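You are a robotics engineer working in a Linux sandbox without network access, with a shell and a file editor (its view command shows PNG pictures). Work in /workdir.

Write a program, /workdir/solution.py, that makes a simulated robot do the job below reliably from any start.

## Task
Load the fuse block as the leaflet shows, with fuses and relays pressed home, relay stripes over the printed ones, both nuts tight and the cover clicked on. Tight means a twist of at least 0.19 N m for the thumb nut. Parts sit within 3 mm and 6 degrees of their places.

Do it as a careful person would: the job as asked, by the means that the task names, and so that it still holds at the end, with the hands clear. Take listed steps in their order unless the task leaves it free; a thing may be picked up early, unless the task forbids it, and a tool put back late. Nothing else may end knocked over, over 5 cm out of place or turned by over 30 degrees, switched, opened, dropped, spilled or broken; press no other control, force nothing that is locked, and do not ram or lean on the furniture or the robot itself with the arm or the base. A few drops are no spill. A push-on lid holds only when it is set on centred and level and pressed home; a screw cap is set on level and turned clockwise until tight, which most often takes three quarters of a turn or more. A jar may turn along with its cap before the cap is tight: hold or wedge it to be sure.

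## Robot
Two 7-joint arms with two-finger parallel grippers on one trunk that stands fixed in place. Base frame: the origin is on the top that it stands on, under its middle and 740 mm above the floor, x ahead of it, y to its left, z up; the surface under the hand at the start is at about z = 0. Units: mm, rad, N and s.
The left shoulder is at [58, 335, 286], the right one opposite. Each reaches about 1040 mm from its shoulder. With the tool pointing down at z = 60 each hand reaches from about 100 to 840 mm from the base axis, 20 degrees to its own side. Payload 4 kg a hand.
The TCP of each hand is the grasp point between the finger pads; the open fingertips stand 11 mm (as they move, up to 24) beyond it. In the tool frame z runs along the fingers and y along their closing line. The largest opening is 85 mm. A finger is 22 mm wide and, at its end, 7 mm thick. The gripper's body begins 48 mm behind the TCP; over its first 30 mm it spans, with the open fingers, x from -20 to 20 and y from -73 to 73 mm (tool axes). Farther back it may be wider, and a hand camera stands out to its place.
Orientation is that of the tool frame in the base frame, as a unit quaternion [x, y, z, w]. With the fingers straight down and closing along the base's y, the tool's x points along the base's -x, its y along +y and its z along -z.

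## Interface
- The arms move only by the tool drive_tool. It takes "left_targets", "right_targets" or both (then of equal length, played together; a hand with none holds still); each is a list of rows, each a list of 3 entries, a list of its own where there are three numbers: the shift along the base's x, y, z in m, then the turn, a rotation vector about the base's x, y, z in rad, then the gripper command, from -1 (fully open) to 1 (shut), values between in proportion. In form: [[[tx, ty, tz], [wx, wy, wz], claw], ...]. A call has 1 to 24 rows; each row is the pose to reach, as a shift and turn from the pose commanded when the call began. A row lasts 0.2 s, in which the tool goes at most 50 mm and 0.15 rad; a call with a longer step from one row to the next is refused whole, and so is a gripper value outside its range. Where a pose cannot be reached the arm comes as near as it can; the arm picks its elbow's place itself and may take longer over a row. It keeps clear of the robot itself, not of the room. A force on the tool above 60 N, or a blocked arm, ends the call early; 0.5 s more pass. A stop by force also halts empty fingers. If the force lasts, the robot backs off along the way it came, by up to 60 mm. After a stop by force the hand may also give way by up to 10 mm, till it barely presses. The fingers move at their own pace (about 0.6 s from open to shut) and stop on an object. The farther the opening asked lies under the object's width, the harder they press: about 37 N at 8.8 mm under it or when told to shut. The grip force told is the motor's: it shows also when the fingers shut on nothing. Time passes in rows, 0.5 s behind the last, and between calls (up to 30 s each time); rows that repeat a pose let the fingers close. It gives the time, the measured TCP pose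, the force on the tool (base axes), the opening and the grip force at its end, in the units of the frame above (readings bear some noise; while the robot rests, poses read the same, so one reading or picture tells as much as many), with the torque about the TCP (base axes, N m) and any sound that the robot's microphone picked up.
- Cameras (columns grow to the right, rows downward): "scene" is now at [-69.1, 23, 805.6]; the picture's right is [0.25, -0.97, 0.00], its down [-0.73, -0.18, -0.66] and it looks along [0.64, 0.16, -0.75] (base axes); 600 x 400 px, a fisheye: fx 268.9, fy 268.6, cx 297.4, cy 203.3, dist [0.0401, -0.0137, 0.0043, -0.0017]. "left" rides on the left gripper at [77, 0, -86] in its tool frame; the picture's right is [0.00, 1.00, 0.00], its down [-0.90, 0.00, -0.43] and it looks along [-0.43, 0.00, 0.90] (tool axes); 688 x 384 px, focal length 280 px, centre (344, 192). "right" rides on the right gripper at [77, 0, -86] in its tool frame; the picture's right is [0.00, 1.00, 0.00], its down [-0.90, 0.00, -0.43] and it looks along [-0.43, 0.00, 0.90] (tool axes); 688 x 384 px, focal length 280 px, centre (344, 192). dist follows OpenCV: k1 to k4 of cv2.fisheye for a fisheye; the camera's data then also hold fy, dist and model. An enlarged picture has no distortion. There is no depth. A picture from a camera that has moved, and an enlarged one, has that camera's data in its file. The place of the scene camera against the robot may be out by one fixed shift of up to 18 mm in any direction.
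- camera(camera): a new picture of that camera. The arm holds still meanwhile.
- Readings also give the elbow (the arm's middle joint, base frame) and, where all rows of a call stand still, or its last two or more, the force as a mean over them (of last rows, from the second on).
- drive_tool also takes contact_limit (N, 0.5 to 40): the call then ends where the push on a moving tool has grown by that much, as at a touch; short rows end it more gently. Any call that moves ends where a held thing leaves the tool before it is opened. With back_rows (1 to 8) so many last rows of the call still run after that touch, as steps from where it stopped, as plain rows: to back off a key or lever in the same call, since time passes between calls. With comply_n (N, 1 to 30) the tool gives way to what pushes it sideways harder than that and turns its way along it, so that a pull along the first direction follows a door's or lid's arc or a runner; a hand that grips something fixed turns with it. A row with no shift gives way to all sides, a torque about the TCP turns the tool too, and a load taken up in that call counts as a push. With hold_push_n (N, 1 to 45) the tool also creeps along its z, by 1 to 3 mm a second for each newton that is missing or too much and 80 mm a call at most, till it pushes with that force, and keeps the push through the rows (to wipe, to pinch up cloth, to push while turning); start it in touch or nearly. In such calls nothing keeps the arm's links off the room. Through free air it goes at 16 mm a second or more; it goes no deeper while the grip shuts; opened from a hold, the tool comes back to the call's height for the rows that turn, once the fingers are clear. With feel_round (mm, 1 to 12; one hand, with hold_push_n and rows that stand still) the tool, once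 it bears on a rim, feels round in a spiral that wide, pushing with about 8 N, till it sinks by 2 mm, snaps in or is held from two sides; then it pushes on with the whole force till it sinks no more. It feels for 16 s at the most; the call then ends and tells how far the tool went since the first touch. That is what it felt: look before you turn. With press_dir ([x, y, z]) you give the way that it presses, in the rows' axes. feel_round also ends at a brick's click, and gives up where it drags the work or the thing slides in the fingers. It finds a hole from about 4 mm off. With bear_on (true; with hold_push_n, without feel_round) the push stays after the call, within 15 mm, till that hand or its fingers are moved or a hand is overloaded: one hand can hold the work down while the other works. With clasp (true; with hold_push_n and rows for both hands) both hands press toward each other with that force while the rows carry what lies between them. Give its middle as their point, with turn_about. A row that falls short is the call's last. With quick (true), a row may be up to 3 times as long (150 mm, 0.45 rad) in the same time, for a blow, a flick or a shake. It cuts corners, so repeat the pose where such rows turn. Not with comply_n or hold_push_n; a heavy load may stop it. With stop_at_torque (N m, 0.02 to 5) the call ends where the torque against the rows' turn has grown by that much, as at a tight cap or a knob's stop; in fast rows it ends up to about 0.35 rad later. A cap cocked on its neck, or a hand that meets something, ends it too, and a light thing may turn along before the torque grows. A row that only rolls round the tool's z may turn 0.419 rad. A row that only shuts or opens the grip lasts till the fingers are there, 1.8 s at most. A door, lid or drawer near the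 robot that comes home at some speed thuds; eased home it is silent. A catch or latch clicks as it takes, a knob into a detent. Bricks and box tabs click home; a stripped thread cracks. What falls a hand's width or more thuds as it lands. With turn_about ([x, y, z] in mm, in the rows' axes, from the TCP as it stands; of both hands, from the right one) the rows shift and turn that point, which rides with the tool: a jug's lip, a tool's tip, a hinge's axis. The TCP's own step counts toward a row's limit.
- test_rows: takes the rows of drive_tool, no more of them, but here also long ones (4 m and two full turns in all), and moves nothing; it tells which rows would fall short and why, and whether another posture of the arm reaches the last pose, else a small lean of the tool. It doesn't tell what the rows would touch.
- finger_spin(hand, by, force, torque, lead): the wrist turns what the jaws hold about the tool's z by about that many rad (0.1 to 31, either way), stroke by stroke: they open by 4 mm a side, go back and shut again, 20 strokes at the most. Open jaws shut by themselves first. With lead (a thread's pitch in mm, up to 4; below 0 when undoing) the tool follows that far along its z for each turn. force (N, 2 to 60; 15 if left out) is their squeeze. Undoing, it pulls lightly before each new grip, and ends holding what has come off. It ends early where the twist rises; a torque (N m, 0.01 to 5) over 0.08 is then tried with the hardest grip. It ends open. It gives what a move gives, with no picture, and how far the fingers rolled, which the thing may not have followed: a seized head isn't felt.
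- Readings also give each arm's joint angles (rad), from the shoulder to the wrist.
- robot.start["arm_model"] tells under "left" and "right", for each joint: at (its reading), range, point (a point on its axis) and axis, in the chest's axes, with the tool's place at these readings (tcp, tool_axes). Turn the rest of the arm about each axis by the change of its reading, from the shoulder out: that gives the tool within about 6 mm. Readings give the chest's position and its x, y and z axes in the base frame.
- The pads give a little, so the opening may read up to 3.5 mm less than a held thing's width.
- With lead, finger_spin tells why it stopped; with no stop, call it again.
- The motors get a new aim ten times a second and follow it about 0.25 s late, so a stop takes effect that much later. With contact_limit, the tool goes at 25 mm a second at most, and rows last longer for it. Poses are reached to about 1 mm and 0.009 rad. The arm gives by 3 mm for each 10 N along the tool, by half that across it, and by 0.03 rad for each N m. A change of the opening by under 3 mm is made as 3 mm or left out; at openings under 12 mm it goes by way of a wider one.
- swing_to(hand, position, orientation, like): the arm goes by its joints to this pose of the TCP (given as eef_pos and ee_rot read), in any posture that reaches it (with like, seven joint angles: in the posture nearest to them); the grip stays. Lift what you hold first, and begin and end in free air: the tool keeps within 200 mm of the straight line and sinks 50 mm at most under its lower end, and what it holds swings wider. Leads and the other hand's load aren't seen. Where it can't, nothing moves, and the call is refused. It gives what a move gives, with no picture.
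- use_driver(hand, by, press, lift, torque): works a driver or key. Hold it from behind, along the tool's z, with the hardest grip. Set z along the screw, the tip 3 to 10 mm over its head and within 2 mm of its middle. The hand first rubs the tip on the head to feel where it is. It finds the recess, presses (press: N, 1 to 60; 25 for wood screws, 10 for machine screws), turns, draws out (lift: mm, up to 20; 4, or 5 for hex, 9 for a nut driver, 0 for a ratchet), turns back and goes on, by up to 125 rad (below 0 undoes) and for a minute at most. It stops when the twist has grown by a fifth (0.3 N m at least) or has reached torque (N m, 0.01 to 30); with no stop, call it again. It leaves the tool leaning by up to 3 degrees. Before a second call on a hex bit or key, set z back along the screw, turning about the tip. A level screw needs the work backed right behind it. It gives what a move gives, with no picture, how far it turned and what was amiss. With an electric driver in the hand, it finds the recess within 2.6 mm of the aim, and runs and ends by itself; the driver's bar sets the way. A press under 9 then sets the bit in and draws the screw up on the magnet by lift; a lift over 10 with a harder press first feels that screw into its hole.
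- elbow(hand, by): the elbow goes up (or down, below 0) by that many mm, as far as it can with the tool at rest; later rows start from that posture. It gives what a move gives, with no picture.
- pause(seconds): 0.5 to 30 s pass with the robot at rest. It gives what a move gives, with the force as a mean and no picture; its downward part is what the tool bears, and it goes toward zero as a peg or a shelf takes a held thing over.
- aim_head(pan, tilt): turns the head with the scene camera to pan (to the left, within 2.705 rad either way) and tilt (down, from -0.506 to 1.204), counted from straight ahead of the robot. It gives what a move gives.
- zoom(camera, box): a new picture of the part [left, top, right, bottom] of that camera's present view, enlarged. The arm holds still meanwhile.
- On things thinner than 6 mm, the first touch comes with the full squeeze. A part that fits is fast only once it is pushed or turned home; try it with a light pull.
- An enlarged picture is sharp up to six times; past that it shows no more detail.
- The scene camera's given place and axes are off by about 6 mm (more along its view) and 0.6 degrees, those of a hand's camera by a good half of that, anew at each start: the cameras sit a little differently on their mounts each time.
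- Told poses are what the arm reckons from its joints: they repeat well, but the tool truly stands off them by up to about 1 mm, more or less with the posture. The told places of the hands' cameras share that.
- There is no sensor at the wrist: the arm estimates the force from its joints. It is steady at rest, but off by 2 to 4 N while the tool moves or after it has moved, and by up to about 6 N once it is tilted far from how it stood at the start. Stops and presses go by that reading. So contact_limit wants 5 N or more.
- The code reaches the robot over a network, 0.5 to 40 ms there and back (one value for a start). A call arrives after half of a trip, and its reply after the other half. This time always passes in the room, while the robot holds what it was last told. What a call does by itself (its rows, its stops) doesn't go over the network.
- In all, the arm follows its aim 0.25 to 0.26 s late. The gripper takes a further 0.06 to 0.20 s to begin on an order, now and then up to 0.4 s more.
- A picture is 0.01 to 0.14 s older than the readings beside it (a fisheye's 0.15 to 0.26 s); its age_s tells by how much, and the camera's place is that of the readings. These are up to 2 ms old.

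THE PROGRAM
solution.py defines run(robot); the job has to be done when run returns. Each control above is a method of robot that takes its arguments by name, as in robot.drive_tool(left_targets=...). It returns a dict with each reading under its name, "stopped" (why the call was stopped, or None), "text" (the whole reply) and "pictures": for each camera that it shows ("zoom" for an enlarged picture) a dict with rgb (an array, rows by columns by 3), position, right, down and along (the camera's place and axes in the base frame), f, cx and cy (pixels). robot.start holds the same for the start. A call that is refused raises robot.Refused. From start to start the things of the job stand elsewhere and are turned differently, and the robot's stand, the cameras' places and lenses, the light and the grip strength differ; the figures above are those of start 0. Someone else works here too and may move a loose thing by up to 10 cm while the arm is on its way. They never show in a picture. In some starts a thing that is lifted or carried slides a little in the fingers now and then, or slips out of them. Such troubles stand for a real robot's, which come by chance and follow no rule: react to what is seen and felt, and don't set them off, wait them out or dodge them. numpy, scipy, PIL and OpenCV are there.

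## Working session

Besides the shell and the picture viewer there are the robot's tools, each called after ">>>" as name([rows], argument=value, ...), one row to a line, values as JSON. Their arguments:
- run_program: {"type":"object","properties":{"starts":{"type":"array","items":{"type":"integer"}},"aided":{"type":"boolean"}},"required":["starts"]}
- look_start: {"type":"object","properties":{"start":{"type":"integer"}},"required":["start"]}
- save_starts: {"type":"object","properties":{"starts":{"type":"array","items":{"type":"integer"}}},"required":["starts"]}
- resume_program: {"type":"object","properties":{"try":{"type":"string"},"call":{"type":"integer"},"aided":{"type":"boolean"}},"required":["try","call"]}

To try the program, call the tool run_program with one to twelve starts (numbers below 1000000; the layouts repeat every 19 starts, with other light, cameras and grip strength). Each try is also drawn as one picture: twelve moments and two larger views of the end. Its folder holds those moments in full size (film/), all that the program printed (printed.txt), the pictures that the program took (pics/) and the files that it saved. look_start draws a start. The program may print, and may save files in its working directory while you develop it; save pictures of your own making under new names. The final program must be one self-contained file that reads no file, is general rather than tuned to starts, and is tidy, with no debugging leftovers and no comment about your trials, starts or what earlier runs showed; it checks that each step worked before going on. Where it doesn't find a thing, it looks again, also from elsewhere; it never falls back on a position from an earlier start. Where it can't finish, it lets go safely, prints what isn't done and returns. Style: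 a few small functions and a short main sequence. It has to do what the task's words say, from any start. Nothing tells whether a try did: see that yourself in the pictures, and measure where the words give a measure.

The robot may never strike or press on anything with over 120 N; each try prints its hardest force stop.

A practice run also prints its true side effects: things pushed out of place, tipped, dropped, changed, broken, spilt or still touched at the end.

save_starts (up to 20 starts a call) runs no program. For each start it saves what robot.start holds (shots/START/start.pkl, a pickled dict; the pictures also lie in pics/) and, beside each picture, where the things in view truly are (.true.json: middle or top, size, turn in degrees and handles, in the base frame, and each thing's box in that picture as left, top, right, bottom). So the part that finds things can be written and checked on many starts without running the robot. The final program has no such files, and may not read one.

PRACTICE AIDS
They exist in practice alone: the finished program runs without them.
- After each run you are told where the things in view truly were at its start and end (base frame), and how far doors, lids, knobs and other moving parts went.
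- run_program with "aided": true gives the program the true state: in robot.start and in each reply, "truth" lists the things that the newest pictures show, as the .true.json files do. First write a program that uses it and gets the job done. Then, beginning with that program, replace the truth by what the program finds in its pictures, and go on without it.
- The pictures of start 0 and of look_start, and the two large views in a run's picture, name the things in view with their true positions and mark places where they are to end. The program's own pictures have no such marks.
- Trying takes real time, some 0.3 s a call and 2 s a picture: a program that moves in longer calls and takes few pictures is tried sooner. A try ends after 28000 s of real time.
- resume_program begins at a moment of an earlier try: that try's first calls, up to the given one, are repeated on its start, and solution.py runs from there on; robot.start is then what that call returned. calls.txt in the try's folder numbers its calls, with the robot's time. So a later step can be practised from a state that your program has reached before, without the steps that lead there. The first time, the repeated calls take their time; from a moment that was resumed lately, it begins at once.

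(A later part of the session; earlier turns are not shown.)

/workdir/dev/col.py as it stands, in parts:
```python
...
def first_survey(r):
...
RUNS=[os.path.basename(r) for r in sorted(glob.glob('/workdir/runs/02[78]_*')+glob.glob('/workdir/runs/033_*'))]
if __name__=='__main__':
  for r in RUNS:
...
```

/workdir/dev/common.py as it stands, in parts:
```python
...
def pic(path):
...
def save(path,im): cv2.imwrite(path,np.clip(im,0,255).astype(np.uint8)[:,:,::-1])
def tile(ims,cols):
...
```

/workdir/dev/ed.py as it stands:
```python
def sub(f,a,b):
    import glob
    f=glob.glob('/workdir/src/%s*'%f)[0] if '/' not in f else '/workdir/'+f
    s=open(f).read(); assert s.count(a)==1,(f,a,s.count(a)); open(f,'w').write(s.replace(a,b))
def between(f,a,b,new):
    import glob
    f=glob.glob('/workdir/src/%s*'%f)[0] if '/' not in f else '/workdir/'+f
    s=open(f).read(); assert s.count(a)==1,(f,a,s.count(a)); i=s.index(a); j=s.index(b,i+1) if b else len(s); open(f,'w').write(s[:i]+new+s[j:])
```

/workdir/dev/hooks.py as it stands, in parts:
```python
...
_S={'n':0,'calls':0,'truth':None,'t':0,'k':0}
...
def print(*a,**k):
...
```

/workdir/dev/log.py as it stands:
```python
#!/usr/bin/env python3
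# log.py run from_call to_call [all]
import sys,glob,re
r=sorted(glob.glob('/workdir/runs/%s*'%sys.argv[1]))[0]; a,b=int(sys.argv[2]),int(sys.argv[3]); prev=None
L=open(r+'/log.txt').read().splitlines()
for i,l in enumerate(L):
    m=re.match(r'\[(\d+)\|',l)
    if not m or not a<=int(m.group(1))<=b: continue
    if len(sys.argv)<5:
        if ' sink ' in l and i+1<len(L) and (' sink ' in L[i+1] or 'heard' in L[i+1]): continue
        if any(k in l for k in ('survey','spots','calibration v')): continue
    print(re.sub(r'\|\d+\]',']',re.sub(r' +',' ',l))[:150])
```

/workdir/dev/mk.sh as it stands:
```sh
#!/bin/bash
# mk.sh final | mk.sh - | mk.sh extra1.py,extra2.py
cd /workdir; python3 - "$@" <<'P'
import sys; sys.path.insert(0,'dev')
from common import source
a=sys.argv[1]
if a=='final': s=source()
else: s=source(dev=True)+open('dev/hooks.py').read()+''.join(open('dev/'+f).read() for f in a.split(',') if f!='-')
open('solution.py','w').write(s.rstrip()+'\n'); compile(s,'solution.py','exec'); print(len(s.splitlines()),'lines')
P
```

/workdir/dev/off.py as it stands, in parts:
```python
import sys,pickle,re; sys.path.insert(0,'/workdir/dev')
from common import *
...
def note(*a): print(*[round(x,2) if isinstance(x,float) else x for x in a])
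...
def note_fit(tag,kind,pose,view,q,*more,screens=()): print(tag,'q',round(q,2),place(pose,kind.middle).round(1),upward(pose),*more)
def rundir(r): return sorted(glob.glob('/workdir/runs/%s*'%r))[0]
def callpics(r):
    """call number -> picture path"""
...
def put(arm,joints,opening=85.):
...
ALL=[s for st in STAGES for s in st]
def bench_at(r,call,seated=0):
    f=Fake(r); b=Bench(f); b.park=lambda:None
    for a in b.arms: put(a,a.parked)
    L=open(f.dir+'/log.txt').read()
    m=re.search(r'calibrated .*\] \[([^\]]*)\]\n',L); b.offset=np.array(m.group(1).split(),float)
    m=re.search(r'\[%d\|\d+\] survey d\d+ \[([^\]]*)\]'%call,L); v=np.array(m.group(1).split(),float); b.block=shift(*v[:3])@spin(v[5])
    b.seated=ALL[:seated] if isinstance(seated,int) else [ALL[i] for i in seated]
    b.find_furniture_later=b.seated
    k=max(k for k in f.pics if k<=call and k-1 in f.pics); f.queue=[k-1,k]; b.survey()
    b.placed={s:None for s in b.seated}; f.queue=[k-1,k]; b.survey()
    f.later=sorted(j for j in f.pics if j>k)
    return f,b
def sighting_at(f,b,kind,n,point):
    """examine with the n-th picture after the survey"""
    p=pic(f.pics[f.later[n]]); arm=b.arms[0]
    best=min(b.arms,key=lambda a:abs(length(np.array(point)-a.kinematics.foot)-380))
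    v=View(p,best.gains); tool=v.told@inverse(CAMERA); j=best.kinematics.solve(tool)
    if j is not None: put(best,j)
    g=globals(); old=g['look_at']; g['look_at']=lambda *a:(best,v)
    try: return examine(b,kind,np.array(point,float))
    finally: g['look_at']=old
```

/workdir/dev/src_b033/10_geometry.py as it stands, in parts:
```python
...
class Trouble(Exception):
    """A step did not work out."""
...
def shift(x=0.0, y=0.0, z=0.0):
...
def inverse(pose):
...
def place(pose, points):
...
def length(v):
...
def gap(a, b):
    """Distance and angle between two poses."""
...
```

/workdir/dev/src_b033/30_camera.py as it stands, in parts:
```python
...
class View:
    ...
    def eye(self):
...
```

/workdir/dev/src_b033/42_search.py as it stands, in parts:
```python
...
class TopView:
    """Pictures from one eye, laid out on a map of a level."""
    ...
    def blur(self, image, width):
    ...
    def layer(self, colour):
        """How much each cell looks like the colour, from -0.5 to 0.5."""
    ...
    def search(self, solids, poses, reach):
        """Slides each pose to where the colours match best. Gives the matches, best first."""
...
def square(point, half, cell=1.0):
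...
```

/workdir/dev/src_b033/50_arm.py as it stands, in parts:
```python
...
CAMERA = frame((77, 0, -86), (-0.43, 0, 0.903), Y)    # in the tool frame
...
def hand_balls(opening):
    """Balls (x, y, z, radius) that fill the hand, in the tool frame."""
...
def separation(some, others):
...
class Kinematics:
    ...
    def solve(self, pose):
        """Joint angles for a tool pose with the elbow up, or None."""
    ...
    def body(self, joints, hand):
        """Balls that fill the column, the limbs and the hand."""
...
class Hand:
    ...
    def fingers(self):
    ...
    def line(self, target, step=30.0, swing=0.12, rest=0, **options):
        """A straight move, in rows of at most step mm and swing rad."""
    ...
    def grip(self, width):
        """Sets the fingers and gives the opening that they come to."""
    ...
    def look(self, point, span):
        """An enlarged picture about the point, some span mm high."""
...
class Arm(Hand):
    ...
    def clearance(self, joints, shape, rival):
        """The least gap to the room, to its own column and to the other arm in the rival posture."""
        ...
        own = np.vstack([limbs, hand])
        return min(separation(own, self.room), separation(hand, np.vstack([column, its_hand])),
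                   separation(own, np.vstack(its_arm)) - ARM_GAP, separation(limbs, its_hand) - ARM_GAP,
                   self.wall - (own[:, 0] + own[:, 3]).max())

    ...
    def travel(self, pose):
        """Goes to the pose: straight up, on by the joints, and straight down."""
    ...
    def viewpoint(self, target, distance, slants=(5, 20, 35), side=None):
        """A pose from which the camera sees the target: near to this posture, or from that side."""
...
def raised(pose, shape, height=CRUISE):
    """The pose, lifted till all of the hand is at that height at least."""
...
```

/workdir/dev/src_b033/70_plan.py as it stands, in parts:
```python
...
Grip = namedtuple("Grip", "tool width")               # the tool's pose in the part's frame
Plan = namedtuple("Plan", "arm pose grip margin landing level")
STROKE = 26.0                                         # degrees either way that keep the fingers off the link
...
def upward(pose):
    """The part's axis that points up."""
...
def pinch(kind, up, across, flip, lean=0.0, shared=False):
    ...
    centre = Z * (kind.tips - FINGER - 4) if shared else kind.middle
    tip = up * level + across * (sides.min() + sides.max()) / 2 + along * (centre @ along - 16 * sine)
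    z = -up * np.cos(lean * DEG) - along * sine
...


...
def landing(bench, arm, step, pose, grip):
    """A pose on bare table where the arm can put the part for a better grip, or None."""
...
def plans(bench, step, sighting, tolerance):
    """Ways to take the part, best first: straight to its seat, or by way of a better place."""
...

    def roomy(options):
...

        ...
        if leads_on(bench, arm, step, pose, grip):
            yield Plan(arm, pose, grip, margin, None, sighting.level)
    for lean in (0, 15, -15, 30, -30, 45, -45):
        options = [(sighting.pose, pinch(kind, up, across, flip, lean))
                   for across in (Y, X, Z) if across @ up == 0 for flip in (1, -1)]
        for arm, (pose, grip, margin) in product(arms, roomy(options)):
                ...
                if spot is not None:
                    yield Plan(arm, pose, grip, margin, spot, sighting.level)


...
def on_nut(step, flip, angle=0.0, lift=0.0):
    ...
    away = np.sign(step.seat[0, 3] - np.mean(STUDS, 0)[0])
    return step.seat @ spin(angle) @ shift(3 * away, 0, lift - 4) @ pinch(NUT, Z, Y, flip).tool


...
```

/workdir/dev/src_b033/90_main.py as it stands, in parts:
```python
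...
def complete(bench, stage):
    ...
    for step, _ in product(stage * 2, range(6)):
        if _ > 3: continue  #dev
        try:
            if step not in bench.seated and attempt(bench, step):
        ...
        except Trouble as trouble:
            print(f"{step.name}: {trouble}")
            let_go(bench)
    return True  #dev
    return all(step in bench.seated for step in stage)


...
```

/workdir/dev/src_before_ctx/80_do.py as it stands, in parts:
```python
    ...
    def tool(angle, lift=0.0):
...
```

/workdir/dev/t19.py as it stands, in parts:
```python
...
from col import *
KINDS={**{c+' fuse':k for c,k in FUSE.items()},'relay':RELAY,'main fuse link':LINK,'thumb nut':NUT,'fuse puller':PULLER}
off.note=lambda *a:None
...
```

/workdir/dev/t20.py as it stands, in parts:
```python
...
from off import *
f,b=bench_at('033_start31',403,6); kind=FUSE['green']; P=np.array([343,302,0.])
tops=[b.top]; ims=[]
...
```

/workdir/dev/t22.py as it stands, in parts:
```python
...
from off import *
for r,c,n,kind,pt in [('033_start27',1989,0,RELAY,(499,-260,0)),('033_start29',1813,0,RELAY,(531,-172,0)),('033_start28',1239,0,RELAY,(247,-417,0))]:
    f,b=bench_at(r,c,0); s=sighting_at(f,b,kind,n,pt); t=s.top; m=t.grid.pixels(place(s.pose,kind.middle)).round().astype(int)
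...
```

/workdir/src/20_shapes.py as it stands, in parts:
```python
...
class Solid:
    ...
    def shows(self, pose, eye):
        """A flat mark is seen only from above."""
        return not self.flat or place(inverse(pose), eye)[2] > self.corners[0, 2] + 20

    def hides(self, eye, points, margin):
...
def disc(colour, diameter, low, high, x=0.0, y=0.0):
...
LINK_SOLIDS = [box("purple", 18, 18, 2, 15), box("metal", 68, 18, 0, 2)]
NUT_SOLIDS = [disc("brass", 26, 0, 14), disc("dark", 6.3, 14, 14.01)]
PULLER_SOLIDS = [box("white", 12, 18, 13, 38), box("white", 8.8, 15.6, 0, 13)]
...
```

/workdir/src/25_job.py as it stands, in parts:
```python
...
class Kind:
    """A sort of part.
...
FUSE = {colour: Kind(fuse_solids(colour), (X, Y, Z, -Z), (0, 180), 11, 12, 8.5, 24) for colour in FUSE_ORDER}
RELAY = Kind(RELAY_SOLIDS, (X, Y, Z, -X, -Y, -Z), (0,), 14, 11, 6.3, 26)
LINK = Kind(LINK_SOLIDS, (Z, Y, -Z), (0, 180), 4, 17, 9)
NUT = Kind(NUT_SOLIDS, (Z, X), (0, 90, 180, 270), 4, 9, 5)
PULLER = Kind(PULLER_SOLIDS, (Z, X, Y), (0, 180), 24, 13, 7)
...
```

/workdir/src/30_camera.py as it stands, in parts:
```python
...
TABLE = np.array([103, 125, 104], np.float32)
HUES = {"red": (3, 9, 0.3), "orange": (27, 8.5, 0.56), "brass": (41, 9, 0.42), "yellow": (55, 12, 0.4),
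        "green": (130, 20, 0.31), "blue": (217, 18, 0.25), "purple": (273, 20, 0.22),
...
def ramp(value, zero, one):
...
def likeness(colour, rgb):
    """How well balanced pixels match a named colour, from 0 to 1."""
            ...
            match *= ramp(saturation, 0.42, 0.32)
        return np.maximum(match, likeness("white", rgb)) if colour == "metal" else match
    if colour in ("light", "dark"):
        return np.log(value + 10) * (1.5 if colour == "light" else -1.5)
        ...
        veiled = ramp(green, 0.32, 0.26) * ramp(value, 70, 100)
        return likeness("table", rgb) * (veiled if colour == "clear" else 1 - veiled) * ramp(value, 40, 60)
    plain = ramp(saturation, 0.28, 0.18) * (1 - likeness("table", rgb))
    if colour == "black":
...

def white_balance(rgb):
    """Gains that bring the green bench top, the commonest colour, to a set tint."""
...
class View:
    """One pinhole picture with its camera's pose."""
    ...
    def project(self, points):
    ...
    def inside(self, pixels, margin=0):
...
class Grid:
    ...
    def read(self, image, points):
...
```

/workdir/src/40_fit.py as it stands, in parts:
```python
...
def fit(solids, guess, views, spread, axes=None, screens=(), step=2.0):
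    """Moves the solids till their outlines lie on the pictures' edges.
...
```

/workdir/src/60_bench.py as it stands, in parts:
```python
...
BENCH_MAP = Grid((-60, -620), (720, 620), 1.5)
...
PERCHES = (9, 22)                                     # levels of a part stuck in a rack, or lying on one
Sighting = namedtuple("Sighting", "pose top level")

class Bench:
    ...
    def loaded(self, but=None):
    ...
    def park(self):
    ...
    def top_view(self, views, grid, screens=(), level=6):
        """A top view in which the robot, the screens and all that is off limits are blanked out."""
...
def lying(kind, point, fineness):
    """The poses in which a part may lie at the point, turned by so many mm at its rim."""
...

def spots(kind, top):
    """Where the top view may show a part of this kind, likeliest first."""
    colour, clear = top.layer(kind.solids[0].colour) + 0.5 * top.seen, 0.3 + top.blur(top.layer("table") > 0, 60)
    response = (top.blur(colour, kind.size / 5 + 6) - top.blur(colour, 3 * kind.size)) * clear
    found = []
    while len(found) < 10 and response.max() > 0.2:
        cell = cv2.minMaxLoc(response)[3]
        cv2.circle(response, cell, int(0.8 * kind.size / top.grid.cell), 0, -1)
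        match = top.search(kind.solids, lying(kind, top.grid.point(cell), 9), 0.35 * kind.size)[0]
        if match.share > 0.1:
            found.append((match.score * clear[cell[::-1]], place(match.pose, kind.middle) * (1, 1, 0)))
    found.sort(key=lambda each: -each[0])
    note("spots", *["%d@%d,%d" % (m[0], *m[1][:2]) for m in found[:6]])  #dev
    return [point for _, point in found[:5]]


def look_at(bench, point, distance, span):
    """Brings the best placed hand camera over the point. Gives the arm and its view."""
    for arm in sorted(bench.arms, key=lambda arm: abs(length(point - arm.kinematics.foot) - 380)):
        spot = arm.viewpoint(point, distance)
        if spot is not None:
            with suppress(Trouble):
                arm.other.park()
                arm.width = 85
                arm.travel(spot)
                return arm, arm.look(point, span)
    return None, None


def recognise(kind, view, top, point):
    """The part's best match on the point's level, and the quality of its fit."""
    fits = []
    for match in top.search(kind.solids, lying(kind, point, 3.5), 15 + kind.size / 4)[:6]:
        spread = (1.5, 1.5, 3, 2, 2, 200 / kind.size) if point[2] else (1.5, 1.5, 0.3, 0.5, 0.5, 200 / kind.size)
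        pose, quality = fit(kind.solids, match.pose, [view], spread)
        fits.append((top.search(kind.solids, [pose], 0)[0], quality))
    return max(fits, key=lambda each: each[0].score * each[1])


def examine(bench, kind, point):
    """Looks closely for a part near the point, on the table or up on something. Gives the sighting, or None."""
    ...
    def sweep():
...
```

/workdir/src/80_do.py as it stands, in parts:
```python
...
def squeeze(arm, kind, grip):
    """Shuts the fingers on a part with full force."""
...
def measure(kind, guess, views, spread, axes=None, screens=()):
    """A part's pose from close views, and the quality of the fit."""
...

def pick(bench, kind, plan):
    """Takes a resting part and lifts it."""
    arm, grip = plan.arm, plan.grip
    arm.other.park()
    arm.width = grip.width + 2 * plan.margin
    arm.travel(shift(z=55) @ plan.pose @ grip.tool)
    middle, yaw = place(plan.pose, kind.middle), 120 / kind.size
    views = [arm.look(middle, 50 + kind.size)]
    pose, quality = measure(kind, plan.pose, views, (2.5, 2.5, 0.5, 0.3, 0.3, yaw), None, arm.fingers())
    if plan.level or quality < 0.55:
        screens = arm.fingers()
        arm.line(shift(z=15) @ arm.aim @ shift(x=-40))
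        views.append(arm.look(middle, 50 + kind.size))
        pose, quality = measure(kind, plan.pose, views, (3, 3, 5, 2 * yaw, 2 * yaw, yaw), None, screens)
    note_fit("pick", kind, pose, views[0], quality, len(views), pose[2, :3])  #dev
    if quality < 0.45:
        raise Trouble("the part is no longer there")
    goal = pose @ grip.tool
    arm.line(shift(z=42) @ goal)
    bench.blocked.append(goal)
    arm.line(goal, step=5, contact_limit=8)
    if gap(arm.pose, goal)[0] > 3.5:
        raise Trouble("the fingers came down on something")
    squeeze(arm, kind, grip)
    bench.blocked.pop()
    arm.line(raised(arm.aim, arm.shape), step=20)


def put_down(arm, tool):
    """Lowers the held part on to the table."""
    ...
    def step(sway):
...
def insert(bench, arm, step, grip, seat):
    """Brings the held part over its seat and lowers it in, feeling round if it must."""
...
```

```bash
cd /workdir; PYTHONPATH=dev python3 - <<'P'
from ed import *
sub('30','''        return likeness("table", rgb) * (veiled if colour == "clear" else 1 - veiled) * ramp(value, 40, 60)
''','''        shade = ramp(value, 90, 70) * ramp(np.abs(hue - 105), 42, 32) * ramp(np.abs(saturation - 0.27), 0.16, 0.1)
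        table = likeness("table", rgb) * ramp(value, 40, 60)
        return table * veiled if colour == "clear" else np.maximum(table * (1 - veiled), shade)
''')
sub('20','''        """A flat mark is seen only from above."""
        return not self.flat or place(inverse(pose), eye)[2] > self.corners[0, 2] + 20
''','''        """A flat mark is seen only from above, or from below if it lies on the underside."""
        level = self.corners[0, 2]
        return not self.flat or (place(inverse(pose), eye)[2] - level) * (1 if level > 1 else -1) > 20
''')
sub('20','''NUT_SOLIDS = [disc("brass", 26, 0, 14), disc("dark", 6.3, 14, 14.01)]''','''NUT_SOLIDS = [disc("brass", 26, 4, 14)] + [disc("dark", 6.3, z, z + 0.01) for z in (0, 14)]''')
sub('25','''NUT = Kind(NUT_SOLIDS, (Z, X), (0, 90, 180, 270), 4, 9, 5)''','''NUT = Kind(NUT_SOLIDS, (Z, X, -Z), (0, 90, 180, 270), 3, 9, 5)''')
sub('70','shift(3 * away, 0, lift - 4)','shift(3 * away, 0, lift - NUT.tips)')
sub('70','''along * (centre @ along - 16 * sine)''','''along * (centre @ along - np.clip(16 * sine, -8.5, 8.5))''')
sub('70','''for across in (Y, X, Z) if across @ up == 0 for flip in (1, -1)]''','''for across in (Y, X, Z) if across @ up == 0 and (across[2] == 0 or abs(lean) < 20) for flip in (1, -1)]''')
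sub('60','''Sighting = namedtuple("Sighting", "pose top level")''','''Sighting = namedtuple("Sighting", "pose top level sure")''')
between('60','def spots(',None,'''def spots(kind, top):
    """Where the top view may show a part of this kind, likeliest first."""
    colour, clear = top.layer(kind.solids[0].colour) + 0.5 * top.seen, 0.5 + top.blur(top.layer("table") > 0, 60)
    response = (top.blur(colour, kind.size / 5 + 6) - top.blur(colour, 3 * kind.size)) * clear
    found = []
    for _ in range(16):
        _, peak, _, cell = cv2.minMaxLoc(response)
        if peak < 0.22:
            break
        cv2.circle(response, cell, int(0.8 * kind.size / top.grid.cell), 0, -1)
        match = top.search(kind.solids, lying(kind, top.grid.point(cell), 9), 0.35 * kind.size)[0]
        if match.share > 0.1 or peak > 0.5:
            found.append((match.score * clear[cell[::-1]], place(match.pose, kind.middle) * (1, 1, 0)))
    found.sort(key=lambda each: -each[0])
    note("spots", *["%d@%d,%d" % (m[0], *m[1][:2]) for m in found[:8]])  #dev
    return [point for _, point in found[:7]]


def look_at(bench, point, distance, span, slant=5):
    """Brings the best placed hand camera over the point. Gives the arm and its view."""
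    for arm in sorted(bench.arms, key=lambda arm: abs(length(point - arm.kinematics.foot) - 380)):
        spot = arm.viewpoint(point, distance, (slant, 20, 35))
        if spot is not None:
            with suppress(Trouble):
                arm.other.park()
                arm.width = 85
                arm.travel(spot)
                return arm, arm.look(point, span)
    return None, None


def recognise(kind, view, top, point):
    """The part's best match on the point's level, and the quality of its fit."""
    spread = (1.5, 1.5, 3, 2, 2, 200 / kind.size) if point[2] else (1.5, 1.5, 0.3, 0.5, 0.5, 200 / kind.size)
    matches, fits = top.search(kind.solids, lying(kind, point, 3.5), 15 + kind.size / 4), []
    for up in kind.rests:
        for match in [each for each in matches if upward(each.pose) @ up > 0][:2]:
            if match.score >= min(0.75 * matches[0].score, matches[0].score):
                pose, quality = fit(kind.solids, match.pose, [view], spread)
                fits.append((top.search(kind.solids, [pose], 0)[0], quality))
    return max(fits, key=lambda each: each[0].score * each[1])


def examine(bench, kind, point, slant):
    """Looks closely for a part near the point, on the table or up on something. Gives the sighting, or None."""
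    arm, view = look_at(bench, point, 210 + kind.size / 2, 100 + kind.size, slant)
    if arm is None:
        return None
    top = bench.top_view([view], square(point, 70 + kind.size / 2), arm.fingers() + bench.loaded())
    match, quality = recognise(kind, view, top, point)
    level, middle = 0, place(match.pose, kind.middle)
    if top.grid.read(top.blur(top.layer("table") > 0, 1.8 * kind.size), middle) < 0.35:
        for height in PERCHES:
            other, its = recognise(kind, view, top, middle + (view.eye - middle) * height / view.eye[2]
                                   - middle[2] * (1 - height / view.eye[2]) * Z)
            if its * other.share > quality * match.share:
                match, quality, level = other, its, height
    note_fit("examine", kind, match.pose, view, quality, match.score, match.share, level)  #dev
    sure = quality > 0.5 and match.share > (0.1 if quality > 0.8 else 0.55)
    return Sighting(match.pose, top, level, sure) if sure or quality > 0.5 and match.share > 0.35 else None


def searches(bench, kind):
    """Top views to search, each with the slant for close looks: the head's, then the hands' as they sweep.

    A slanting look escapes glare, and it alone tells which way up a nut lies.
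    """
    slant = 25 if kind is NUT else 5
    yield from ((bench.top, slant), (bench.top, 30))
    points = [np.array([x, y, 0]) for x in (170, 420) for y in (-460, -230, 0, 230, 460)]
    seen = bench.top.blur(bench.top.seen | bench.off_limits, 200)
    for point in sorted(points, key=lambda point: BENCH_MAP.read(seen, point)):
        arm, view = look_at(bench, point, 330, 450)
        if arm is not None:
            yield bench.top_view([view], square(point, 260, 1.5), arm.fingers() + bench.loaded()), slant


def sightings(bench, kind):
    """The loose parts of a kind, as they are found; doubtful ones come last."""
    tried, found, doubtful = [], [], []
    for top, slant in searches(bench, kind):
        for point in spots(kind, top):
            if all(length(point - other) > 15 for other in found + [at for at, how in tried if how == slant]):
                tried.append((point, slant))
                sighting = examine(bench, kind, point, slant)
                if sighting and not sighting.sure:
                    doubtful.append(sighting)
                elif sighting and all(length(sighting.pose[:2, 3] - other[:2]) > 15 for other in found):
                    found += [point, sighting.pose[:3, 3] * (1, 1, 0)]
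                    yield sighting
    yield from doubtful


''')
sub('70','"arm pose grip margin landing level"','"arm pose grip margin landing sighting"')
sub('70','None, sighting.level)','None, sighting)')
sub('70','spot, sighting.level)','spot, sighting)')
sub('dev/off.py','examine(b,kind,np.array(point,float))','examine(b,kind,np.array(point,float),5)')
P
cat > dev/t23.py <<'P'
import sys; sys.path.insert(0,'/workdir/dev')
from off import *
def before(r,c):
    L=open(rundir(r)+'/log.txt').read(); return max(int(x) for x in re.findall(r'\[(\d+)\|\d+\] survey',L) if int(x)<=c)
def case(r,c,step,pt,seated=0,plan=True):
    f,b=bench_at(r,before(r,c),seated); st=[s for s in ALL if s.name==step][0]
    n=max(i for i,k in enumerate(f.later) if k<=c); s=sighting_at(f,b,st.kind,n,pt)
    for a in b.arms: put(a,a.parked)
    if s is None or not plan: return s and print('   sure',s.sure)
    for tol in (15,50,120):
        p=next(plans(b,st,s,tol),None)
        if p: print('  ',r,step,'sure',s.sure,'tol',tol,p.arm.name,'w',p.grip.width,'m',p.margin,'lean',round(np.degrees(np.arccos(-(p.pose@p.grip.tool)[2,2]))),None if p.landing is None else (p.landing[:3,3].round(),upward(p.landing))); break
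    else: print('   no plan',r,step)
if __name__=='__main__':
    case('033_start27',1992,'relay 1',(499,-260,0)); case('033_start32',607,'blue fuse 9',(489,250,0)); case('033_start32',289,'yellow fuse 5',(360,313,0))
    case('033_start28',1242,'relay 3',(247,-417,0)); case('033_start21',896,'relay 3',(120,-264,0)); case('033_start29',2727,'fuse puller',(250,24,0))
    case('033_start28',2300,'fuse puller',(147,-259,0)); case('033_start21',1721,'nut 2',(342,-202,0)); case('033_start31',2727,'nut 2',(125,-185,0)); case('033_start31',2730,'nut 2',(125,-185,0)); case('033_start31',2711,'nut 2',(109,-140,0))
    f,b=bench_at('033_start31',before('033_start31',1213),[0,1,2,3,4,5,7,8,9,10]); spots(RELAY,b.top); spots(FUSE['green'],b.top)
P
python3 dev/t23.py | grep -v ^find
```

```text
examine q 0.94 [ 498.2 -258.9   13.8] [1. 0. 0.] 518.1356811523438 0.7768151 0
   033_start27 relay 1 sure True tol 15 right w 27.7 m 6 lean 0 None
examine q 0.99 [489.5 253.    4.6] [1. 0. 0.] 442.9071960449219 0.79224974 0
   033_start32 blue fuse 9 sure True tol 15 left w 34.3 m 6 lean 0 (array([538., 302.,   5.]), array([1., 0., 0.]))
examine q 0.98 [360.7 315.7   4.6] [1. 0. 0.] 335.546875 0.6063918 0
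   033_start32 yellow fuse 5 sure True tol 15 left w 34.3 m 3 lean 15 (array([410., 359.,   5.]), array([1., 0., 0.]))
examine q 0.49 [ 246.8 -418.3   13.8] [1. 0. 0.] 224.92169189453125 0.23885912 0
examine q 0.47 [ 121.9 -264.2   13.9] [1. 0. 0.] 371.310302734375 0.35578048 0
examine q 0.0 [226.    0.   25.5] [0. 0. 1.] 0.0 0.0 0
examine q 0.78 [ 149.7 -257.4   25.5] [0. 0. 1.] 145.06326293945312 0.62852365 0
   033_start28 fuse puller sure True tol 15 left w 12.0 m 6 lean 15 (array([ 230., -230.,    0.]), array([0., 0., 1.]))
examine q 0.95 [ 342.9 -199.9    5. ] [-0. -0. -1.] 292.0515441894531 0.83324265 0
   033_start21 nut 2 sure True tol 15 right w 26.0 m 3 lean 45 (array([ 386., -266.,   13.]), array([0., 1., 0.]))
examine q 0.99 [ 130.5 -188.1    5. ] [-0. -0. -1.] 311.40093994140625 0.87743294 0
   033_start31 nut 2 sure True tol 15 right w 26.0 m 6 lean 45 (array([ 101., -110.,   13.]), array([0., 1., 0.]))
examine q 0.82 [ 119.9 -186.3    5.1] [-0. -0. -1.] 276.43914794921875 0.6800471 0
   033_start31 nut 2 sure True tol 15 right w 26.0 m 6 lean 45 (array([ 149., -110.,   13.]), array([1., 0., 0.]))
examine q 0.9 [ 113.6 -144.6    9.1] [0. 0. 1.] 301.82470703125 0.71134746 0
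   033_start31 nut 2 sure True tol 15 left w 26.0 m 6 lean 0 None
spots 348@370,47 311@363,46 80@78,17 26@394,-467 -38@303,-465 -179@286,-44 -217@238,-393
spots 64@352,308 -28@381,319
```

```bash
cd /workdir; PYTHONPATH=dev python3 - <<'P'
from ed import *
between('80','def pick(','def put_down(','''def pick(bench, kind, plan):
    """Takes a resting part and lifts it."""
    arm, grip, sighting = plan.arm, plan.grip, plan.sighting
    bench.blocked.append(plan.pose @ grip.tool)
    arm.other.park()
    arm.width = grip.width + 2 * plan.margin
    arm.travel(shift(z=55) @ plan.pose @ grip.tool)
    middle, yaw = place(plan.pose, kind.middle), 120 / kind.size
    views = [arm.look(middle, 50 + kind.size)]
    pose, quality = measure(kind, plan.pose, views, (2.5, 2.5, 0.5, 0.3, 0.3, yaw), None, arm.fingers())
    if sighting.level or quality < 0.55:
        screens = arm.fingers()
        arm.line(shift(z=15) @ arm.aim @ shift(x=-40))
        views.append(arm.look(middle, 50 + kind.size))
        pose, quality = measure(kind, plan.pose, views, (3, 3, 5, 2 * yaw, 2 * yaw, yaw), None, screens)
    note_fit("pick", kind, pose, views[0], quality, len(views), pose[2, :3])  #dev
    if quality < 0.45 and not sighting.sure:
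        raise Trouble("the part is no longer there")
    goal = (pose if quality > 0.45 else plan.pose) @ grip.tool
    arm.line(shift(z=42) @ goal)
    arm.line(goal, step=5, contact_limit=8)
    if gap(arm.pose, goal)[0] > 3.5:
        raise Trouble("the fingers came down on something")
    squeeze(arm, kind, grip)
    bench.blocked.pop()
    arm.line(raised(arm.aim, arm.shape), step=20)


''')
P
for x in "35 262 286" "35 440 458" "24 250 281" "36 118 134" "21 618 645" "29 1003 1026" "36 945 970"; do set -- $x; echo "-- $1"; python3 dev/log.py 033_start$1 $2 $3 | cut -c1-140 | tail -6; done
```

```text
-- 35
[268] block d039 q 0.99 [ 0.3 0.1 -0.2 0.1 0.2 0. ]
[268] seated d040 q 0.57 at [314.9 39.7 33.4] up [0. 0. 1.] [ 0. -0. -0.1 0. 0. -0. ]
[278] examine d042 q 0.98 at [196.8 143.8 4.6] up [1. 0. 0.] 475.63 0.8638421 0
[278] PLAN yellow fuse 5 right w 30.0 m 6 z [ 0. 0. -1.] landing None
[281] pick d043 q 0.84 at [196.9 143.9 4.7] up [1. 0. 0.] 1 [ 1. -0. -0.]
[284] PRINT yellow fuse 5: the fingers missed the part
-- 35
[445] examine d067 q 0.97 at [150.6 319.9 4.6] up [1. 0. 0.] 492.02 0.762814 0
[445] PLAN green fuse 7 left w 34.3 m 6 z [-0.4 0.58 -0.71] landing (array([151., 160., 5.]), array([1., 0., 0.]))
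[453] pick d068 q 0.78 at [150.3 316.2 4.5] up [1. 0. 0.] 1 [1. 0. 0.]
[456] PRINT green fuse 7: the fingers missed the part
-- 24
[253] PLAN green fuse 3 left w 34.3 m 3 z [ 0. 0. -1.] landing (array([530., 239., 5.]), array([1., 0., 0.]))
[256] pick d049 q 0.88 at [438.6 39.7 4.6] up [1. 0. 0.] 1 [ 1. 0. -0.]
[273] examine d051 q 0.98 at [529.3 248.6 4.6] up [1. 0. 0.] 466.85 0.8558261 0
[273] PLAN green fuse 3 left w 30.0 m 6 z [ 0. -0. -1.] landing None
[276] pick d052 q 0.9 at [529.3 248.9 4.7] up [1. 0. 0.] 1 [ 1. 0. -0.]
[279] PRINT green fuse 3: the fingers missed the part
-- 36
[122] examine d014 q 0.98 at [218.4 58.7 4.6] up [1. 0. 0.] 461.4 0.8203423 0
[122] PLAN red fuse 2 left w 30.0 m 6 z [ 0. 0. -1.] landing None
[129] pick d015 q 0.85 at [213.9 62.5 4.6] up [1. 0. 0.] 1 [ 1. -0. -0.]
[132] PRINT red fuse 2: the fingers missed the part
-- 21
[622] examine d098 q 0.98 at [171.7 220.8 4.6] up [1. 0. 0.] 490.39 0.8789869 0
[622] PLAN blue fuse 9 right w 30.0 m 6 z [ 0. 0. -1.] landing None
[625] pick d099 q 0.84 at [171.6 220.8 4.6] up [1. 0. 0.] 1 [ 1. -0. -0.]
[639] in hand d100 q 0.73 at [168.8 318.2 137.9] up [0. 0. 1.] [-0.5 -1.1 0.8 0.1 0.7 0.3]
[642] call left drive_tool left hand out of reach, approached as far as the arm can: row 4 (row 4: the arm would meet the robot's body; shor
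[643] PRINT blue fuse 9: the hands touched
-- 29
[1006] pick d158 q 0.83 at [239.8 147.5 4.7] up [1. 0. 0.] 1 [ 1. 0. -0.]
[1020] in hand d159 q 0.78 at [169.2 317.6 135.4] up [0. 0. 1.] [-0.8 -0.5 -1.6 -0.2 0.7 -0.4]
[1023] call left drive_tool left hand out of reach, approached as far as the arm can: row 4 (row 4: the arm would meet the robot's body; sho
[1024] PRINT red fuse 8: the hands touched
-- 36
[947] examine d151 q 0.98 at [200.8 129.4 4.6] up [1. 0. 0.] 465.92 0.84168977 0
[947] PLAN red fuse 8 right w 30.0 m 6 z [ 0. 0. -1.] landing None
[950] pick d152 q 0.9 at [200.2 129.6 4.6] up [1. 0. 0.] 1 [ 1. -0. -0.]
[964] in hand d153 q 0.89 at [170.4 319. 137.8] up [0. 0. 1.] [-0.4 0.1 1. 0.1 0.8 -0.1]
[967] call left drive_tool left hand out of reach, approached as far as the arm can: row 5 (row 5: the arm would meet the robot's body; shor
[968] PRINT red fuse 8: the hands touched
```

```bash
cd /workdir; grep -h "would meet" runs/033_*/log.txt | cut -c1-260 | sed 's/out of reach, approached as far as the arm can//' | head -20; cat > dev/t24.py <<'P'
import sys; sys.path.insert(0,'/workdir/dev')
from t23 import *
for r,c in (('033_start21',639),('033_start29',1020),('033_start36',964)):
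    f,b=bench_at(r,before(r,c),0); k=max(k for k in f.pics if k<=c); k=max(j for j in f.pics if j<k); tool=View(pic(f.pics[k])).told@inverse(CAMERA); a=b.arms[0]
    for z in (0,20,35,45):
        p=tool@shift(z=z); j=a.kinematics.solve(p); col,limbs,hand=a.kinematics.body(j,hand_balls(44)); print(r,z,p[:3,3].round(),p[:3,2].round(2),p[:3,0].round(2),'hand-col',round(separation(hand,col)),'hand-upper',round(separation(hand,limbs[::2])),'wrist-col',round(separation(limbs[-1:],col)),j.round(2))
P
python3 dev/t24.py | grep -v ^find
```

```text
[642|1138]   call left drive_tool left hand : row 4 (row 4: the arm would meet the robot's body; short by 6.0 mm and 0.0 rad)
[905|1623]   call right drive_tool right hand : row 1 (row 1: the arm would meet the robot's body; short by 11.0 mm and 0.0 rad)
[926|1662]   call right drive_tool right hand : row 1 (row 1: the arm would meet the robot's body; short by 11.0 mm and 0.0 rad)
[947|1702]   call right drive_tool right hand : row 1 (row 1: the arm would meet the robot's body; short by 11.0 mm and 0.0 rad)
[969|1742]   call right drive_tool right hand : row 1 (row 1: the arm would meet the robot's body; short by 11.0 mm and 0.0 rad)
[1130|2019]   call right drive_tool right hand : row 1 (row 1: the arm would meet the robot's body; short by 11.0 mm and 0.0 rad)
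[1293|2296]   call right drive_tool right hand : row 1 (row 1: the arm would meet the robot's body; short by 11.0 mm and 0.0 rad)
[1023|1641]   call left drive_tool left hand : row 4 (row 4: the arm would meet the robot's body; short by 4.0 mm and 0.0 rad)
[1068|1738]   call left drive_tool left hand : row 5 (row 5: the arm would meet the robot's body; short by 7.0 mm and 0.0 rad)
[967|1576]   call left drive_tool left hand : row 5 (row 5: the arm would meet the robot's body; short by 3.0 mm and 0.0 rad)
[204|364]   call right drive_tool right hand : row 2 (row 2: the arm would meet the other arm; short by 5.0 mm and 0.0 rad)
[207|367]   call right drive_tool right hand : row 2 (row 2: the arm would meet the other arm; short by 20.0 mm and 0.0 rad)
[208|368]   call right drive_tool right hand : row 1 (row 1: the arm would meet the other arm; short by 9.0 mm and 0.0 rad)
[994|1755]   call right drive_tool right hand : row 2 (row 2: the arm would meet the robot's body; short by 15.0 mm and 0.0 rad)
[1027|1796]   call right drive_tool right hand : row 1 (row 1: the arm would meet the robot's body; short by 19.0 mm and 0.0 rad)
033_start21 0 [169. 365. 187.] [ 0.   -0.71 -0.71] [-0.01  0.71 -0.71] hand-col 28 hand-upper 43 wrist-col 198 [-1.17  0.32  0.    2.35 -0.3   1.23 -0.2 ]
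033_start21 20 [169. 351. 172.] [ 0.   -0.71 -0.71] [-0.01  0.71 -0.71] hand-col 21 hand-upper 42 wrist-col 181 [-1.15  0.35  0.    2.4  -0.32  1.15 -0.18]
033_start21 35 [169. 341. 162.] [ 0.   -0.71 -0.71] [-0.01  0.71 -0.71] hand-col 14 hand-upper 43 wrist-col 168 [-1.13  0.37  0.    2.44 -0.35  1.09 -0.16]
033_start21 45 [169. 334. 155.] [ 0.   -0.71 -0.71] [-0.01  0.71 -0.71] hand-col 11 hand-upper 45 wrist-col 160 [-1.12  0.39  0.    2.47 -0.36  1.05 -0.15]
033_start29 0 [169. 367. 187.] [ 0.   -0.71 -0.71] [ 0.    0.71 -0.71] hand-col 29 hand-upper 44 wrist-col 199 [-1.17  0.32  0.    2.34 -0.3   1.23 -0.19]
033_start29 20 [169. 353. 172.] [ 0.   -0.71 -0.71] [ 0.    0.71 -0.71] hand-col 22 hand-upper 43 wrist-col 182 [-1.15  0.35  0.    2.4  -0.32  1.15 -0.17]
033_start29 35 [169. 342. 162.] [ 0.   -0.71 -0.71] [ 0.    0.71 -0.71] hand-col 15 hand-upper 44 wrist-col 169 [-1.14  0.37  0.    2.44 -0.34  1.09 -0.15]
033_start29 45 [169. 335. 155.] [ 0.   -0.71 -0.71] [ 0.    0.71 -0.71] hand-col 11 hand-upper 45 wrist-col 161 [-1.12  0.39  0.    2.47 -0.36  1.05 -0.14]
033_start36 0 [170. 364. 186.] [-0.   -0.71 -0.7 ] [-0.    0.7  -0.71] hand-col 28 hand-upper 43 wrist-col 197 [-1.16  0.32  0.    2.35 -0.3   1.23 -0.19]
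033_start36 20 [170. 349. 172.] [-0.   -0.71 -0.7 ] [-0.    0.7  -0.71] hand-col 21 hand-upper 42 wrist-col 180 [-1.14  0.35  0.    2.4  -0.33  1.15 -0.17]
033_start36 35 [170. 339. 162.] [-0.   -0.71 -0.7 ] [-0.    0.7  -0.71] hand-col 14 hand-upper 43 wrist-col 167 [-1.13  0.37  0.    2.44 -0.35  1.09 -0.16]
033_start36 45 [170. 332. 155.] [-0.   -0.71 -0.7 ] [-0.    0.7  -0.71] hand-col 11 hand-upper 45 wrist-col 159 [-1.11  0.39  0.    2.47 -0.37  1.05 -0.14]
```

```bash
cd /workdir; PYTHONPATH=dev python3 - <<'P'
from ed import *
sub('50','''        return min(separation(own, self.room), separation(hand, np.vstack([column, its_hand])),
''','''        return min(separation(own, self.room), separation(hand, column) - 14, separation(hand, its_hand),
''')
P
python3 dev/log.py 033_start27 2915 2945 all | cut -c1-190; python3 dev/log.py 033_start28 1755 1853 all | cut -c1-120 | grep -E "survey|spots|PRINT"
```

```text
[2916] examine d302 q 0.95 at [ 346.8 -334.9 7. ] up [0. 0. 1.] 309.24 0.8547358 0
[2916] PLAN nut 2 right w 26.0 m 6 z [ 0. -0. -1.] landing None
[2919] pick d303 q 0.76 at [ 346.5 -334.5 7.1] up [0. 0. 1.] 1 [ 0. -0. 1.]
[2926] block d304 q 0.96 [-0.5 -0.2 0.6 0.3 -0. 0.1]
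[2926] in hand d305 q 0.68 at [298.9 -63.5 64.7] up [0. 0. 1.] [-0.8 1. -0.5 -0.1 2. 0. ]
[2929] call right drive_tool stopped in row 13 (right hand): CONTACT
[2929] touch -1.24 [ 0.33 -0.73 -1.24] [-0.4 0.5 2.8]
[2929] pressed 0 [-0.09 1.35 -0.75] [-0.4 0.5 2.8]
[2932] block d306 q 0.9 [-0.1 0.5 -0.3 0.2 0. 0.1]
[2932] seated d307 q 0.85 at [300.4 -62.5 43.7] up [0. 0. 1.] [-0. -0. 0.1 0. 0. -0. ]
[2938] holder left -1 [ -0.47 0.23 -34.28] [1.2 2.6 1.1]
[2939] call right drive_tool stopped in row 1 (left hand): the force on the tool passed its limit at 60 N (the readings are from after the stop); the 
[2939] PRINT nut 2: stopped in row 1 (left hand): the force on the tool passed its limit at 60 N (the readings are from after the stop); the commanded
[1792] survey d273 [ 381.4 -209.6 0. 0. 0. 89.4] cpu 102.2
[1792] spots 99@435,-612 73@430,-608 21@358,-344 18@366,-344
[1801] spots
[1805] spots
[1811] spots
[1817] spots
[1820] spots
[1828] spots 49@243,-7
[1837] spots 29@334,-607
[1846] spots
[1849] spots
[1852] spots
[1852] PRINT nut 2: the part is not in sight
```

```bash
cd /workdir; cat > dev/t25.py <<'P'
import sys; sys.path.insert(0,'/workdir/dev')
from t23 import *
f,b=bench_at('033_start28',1792,0); P=np.array([70,-443,0.]); ims=[np.rot90(b.top.rgb*(.35+.65*b.top.seen[...,None]))[:,::-1].copy()]
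for k in f.later[:12]:
    v=View(pic(f.pics[k]),b.arms[1].gains)
    if v.inside(v.project(P)):
        im=np.clip(v.rgb,0,255).astype(np.uint8); cv2.circle(im,tuple(v.project(P).astype(int).tolist()),25,(255,0,255),1); ims.append(im); print(k,v.eye)
save('pics/m.png',tile(ims,2))
P
python3 dev/t25.py | grep -v ^find
```

```text
1794 [ 168.9 -431.2  327.3]
```

View /workdir/pics/m.png

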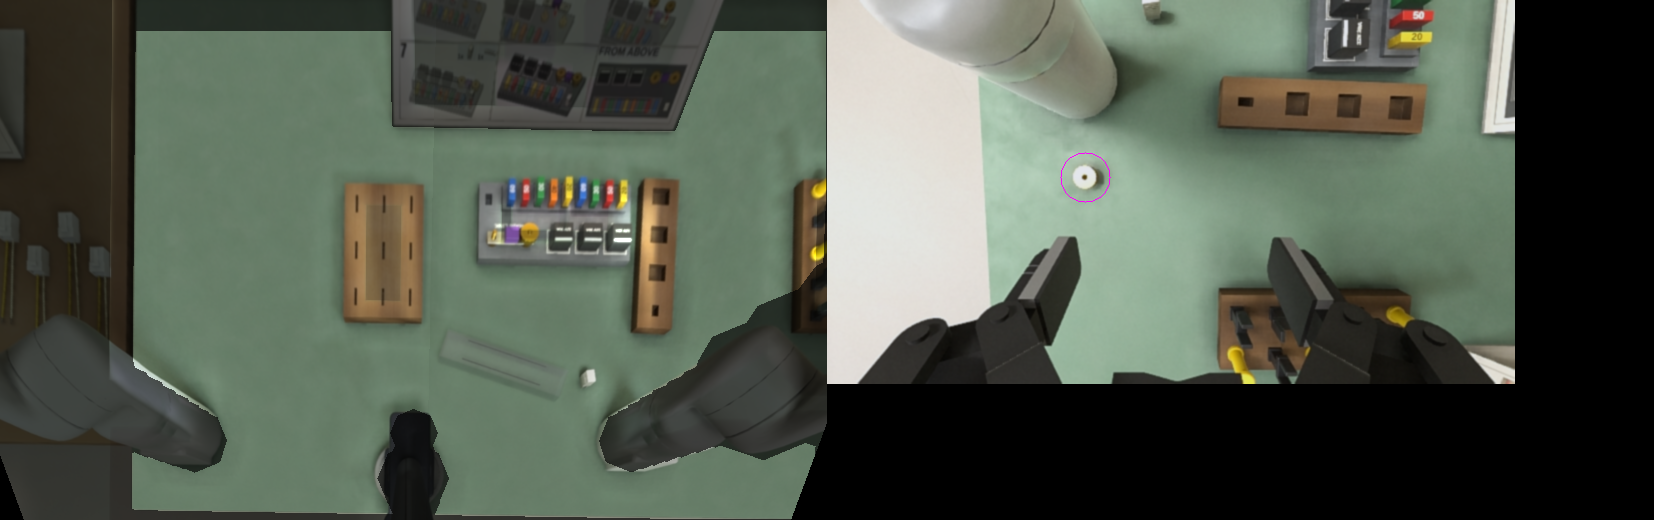

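```bash
cd /workdir; PYTHONPATH=dev python3 - <<'P'
from ed import *
sub('30','''        return np.maximum(match, likeness("white", rgb)) if colour == "metal" else match
''','''        if colour == "brass":
            return np.maximum(match, 0.8 * ramp(value, 215, 235) * ramp(saturation, 0.45, 0.35))
        return np.maximum(match, likeness("white", rgb)) if colour == "metal" else match
''')
sub('60','''    for point in sorted(points, key=lambda point: BENCH_MAP.read(seen, point)):
        arm, view = look_at(bench, point, 330, 450)
        if arm is not None:
            yield bench.top_view([view], square(point, 260, 1.5), arm.fingers() + bench.loaded()), slant
''','''    for slant, point in product((slant, 35), sorted(points, key=lambda point: BENCH_MAP.read(seen, point))):
        arm, view = look_at(bench, point, 330, 450, slant)
        if arm is not None:
            yield bench.top_view([view], square(point, 260, 1.5), arm.fingers() + bench.loaded()), slant
''')
sub('90','''        if _ > 3: continue  #dev
''','''        if _S.get(step, 0) > 3: continue  #dev
''')
sub('90','''            print(f"{step.name}: {trouble}")
''','''            print(f"{step.name}: {trouble}")
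            _S[step] = _S.get(step, 0) + (2 if "in sight" in str(trouble) else 0.6)  #dev
''')
P
cat > dev/t26.py <<'P'
# which way up: recorded slanting views of nuts
import sys; sys.path.insert(0,'/workdir/dev')
from off import *
for r in sorted(glob.glob('/workdir/runs/033_*')):
  L=open(r+'/log.txt').read().splitlines(); P=callpics(os.path.basename(r)); g=white_balance(pic(r+'/pics/000_left.png')['rgb']); out=[]
  for i,l in enumerate(L):
    if '] pick' in l and 'PLAN nut' in [m for m in L[:i] if 'PLAN' in m][-1] and float(l.split()[4])>.5:
      c=int(l[1:].split('|')[0]); at=np.array(re.search(r'at \[([^\]]*)\]',l).group(1).split(),float)*(1,1,0); v=View(pic(P[max(k for k in P if k<=c)]),g)
      top=TopView([v],square(at,80),6); m,q=recognise(NUT,v,top,at); out.append('%d:%+d %.2f %.2f'%(c,upward(m.pose)[2],q,m.share))
  print(r[-2:],*out,sep=' | ')
P
python3 dev/t26.py; python3 dev/t19.py | grep -v ^find; dev/mk.sh -
```

```text
21 | 1335:+0 0.23 0.19 | 1354:+0 0.28 0.57 | 1377:+1 0.90 0.35 | 1727:-1 0.94 0.85 | 1744:-1 0.81 0.76 | 1764:-1 0.88 0.66
24 | 1036:+1 0.81 0.38 | 1380:+1 0.83 0.44 | 1400:+1 0.83 0.53
27 | 2576:+1 0.64 0.36 | 2919:+1 0.76 0.72
28 | 1430:+0 0.18 -0.46 | 1450:+1 0.88 0.56
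29 | 2043:+1 0.00 0.02 | 2386:+1 0.00 0.00
30 | 791:+1 0.89 0.38 | 1142:+1 0.95 0.63
31 | 2342:+1 0.86 0.72 | 2688:+1 0.84 0.59 | 2711:+1 0.90 0.72 | 2730:-1 0.77 0.70
32 | 1005:+1 0.90 0.65 | 1355:+1 0.96 0.62
33 | 841:+1 0.89 0.64 | 1282:+1 0.89 0.68
35 | 889:+1 0.83 0.32 | 909:+1 0.81 0.46 | 931:+1 0.88 0.64 | 1308:+1 0.84 0.58
36 | 1724:+1 0.00 0.00 | 2067:+1 0.00 0.00
37 | 1099:+1 0.00 0.00 | 1453:+1 0.94 0.55 | 1475:-1 0.00 0.00
027_start6 15 relay [0, 3, 1] thumb nut [1]
028_start1 15 fuse puller [1] thumb nut [1]
028_start3 15 yellow fuse [2, 0]
028_start6 15 relay [0, 3, 1] thumb nut [1]
028_start7 15 blue fuse [0, 2] thumb nut [1] yellow fuse [2, 0]
033_start21 15 thumb nut [1]
033_start24 15 relay [2, 0, 4] thumb nut [1]
033_start27 15 relay [4, 0, 1] thumb nut [1] yellow fuse [2, 0]
033_start28 15 fuse puller [4] relay [0, 2, 3]
033_start29 15 yellow fuse [2, 0]
033_start30 15 relay [0, 1, 3]
033_start31 15
033_start32 15 fuse puller [2] thumb nut [1] yellow fuse [0, 3]
033_start33 15 green fuse [2, 0]
033_start35 15
033_start36 15 green fuse [0, 2]
033_start37 15
1674 lines
```

```bash
cd /workdir; PYTHONPATH=dev python3 - <<'P'
from ed import *
sub('30','"brass": (41, 9, 0.42)','"brass": (52, 19, 0.38)')
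sub('dev/t26.py',"v=View(pic(P[max(k for k in P if k<=c)]),g)","v=min((View(pic(P[k]),g) for k in P if c-25<=k<=c),key=lambda v:abs(length(v.eye-at)-175)+length(v.project(at)-v.centre*0-v.size/2))")
P
python3 dev/t26.py; python3 dev/t19.py | grep -v ^find | grep -o "thumb nut[^a-z]*" | tr '\n' ' '
```

```text
21 | 1335:+1 0.92 0.60 | 1354:+1 0.89 0.65 | 1377:+1 0.95 0.50 | 1727:-1 0.93 0.75 | 1744:-1 0.92 0.75 | 1764:-1 0.94 0.75
24 | 1036:+1 0.92 0.53 | 1380:+1 0.86 0.76 | 1400:+1 0.93 0.56
27 | 2576:+1 0.71 0.49 | 2919:+1 0.75 0.77
28 | 1430:-1 0.70 -0.04 | 1450:+1 0.93 0.61
29 | 2043:+1 0.60 0.85 | 2386:+1 0.48 0.54
30 | 791:+1 0.93 0.56 | 1142:+1 0.96 0.61
31 | 2342:+1 0.96 0.75 | 2688:+1 0.88 0.81 | 2711:+1 0.92 0.70 | 2730:-1 0.84 0.71
32 | 1005:+1 0.93 0.73 | 1355:+1 0.93 0.71
33 | 841:+1 0.96 0.71 | 1282:+1 0.92 0.71
35 | 889:+1 0.95 0.72 | 909:+1 0.92 0.67 | 931:+1 0.95 0.61 | 1308:+1 0.95 0.72
36 | 1724:+1 0.93 0.60 | 2067:+1 0.96 0.72
37 | 1099:+1 0.95 0.75 | 1453:+1 0.94 0.67 | 1475:+1 0.95 0.67
thumb nut [1]  thumb nut [1]  thumb nut [2] thumb nut [1]  thumb nut [2, 0] thumb nut [0, N thumb nut [4] thumb nut [2, 0] 
```

```bash
cd /workdir; python3 dev/t19.py | grep -v ^find | grep None
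```

```text
033_start33 15 green fuse [2, 0] thumb nut [0, None][[368.0, -251.0]]
```

```bash
cd /workdir; cat > dev/t27.py <<'P'
import sys; sys.path.insert(0,'/workdir/dev')
from col import *
f,b=first_survey('033_start33'); spots(NUT,b.top); t=b.top
im=t.rgb*(.35+.65*t.seen[...,None]); L=np.dstack([(t.layer('brass')+.5)*255*t.seen]*3)
save('pics/m.png',tile([np.rot90(i)[:,::-1] for i in (im,L)],2))
P
python3 dev/t27.py
```

```text
spots 399@244,-234 399@244,-234 381@370,400 381@366,397 379@364,395 360@462,136 357@460,137 349@460,137
```

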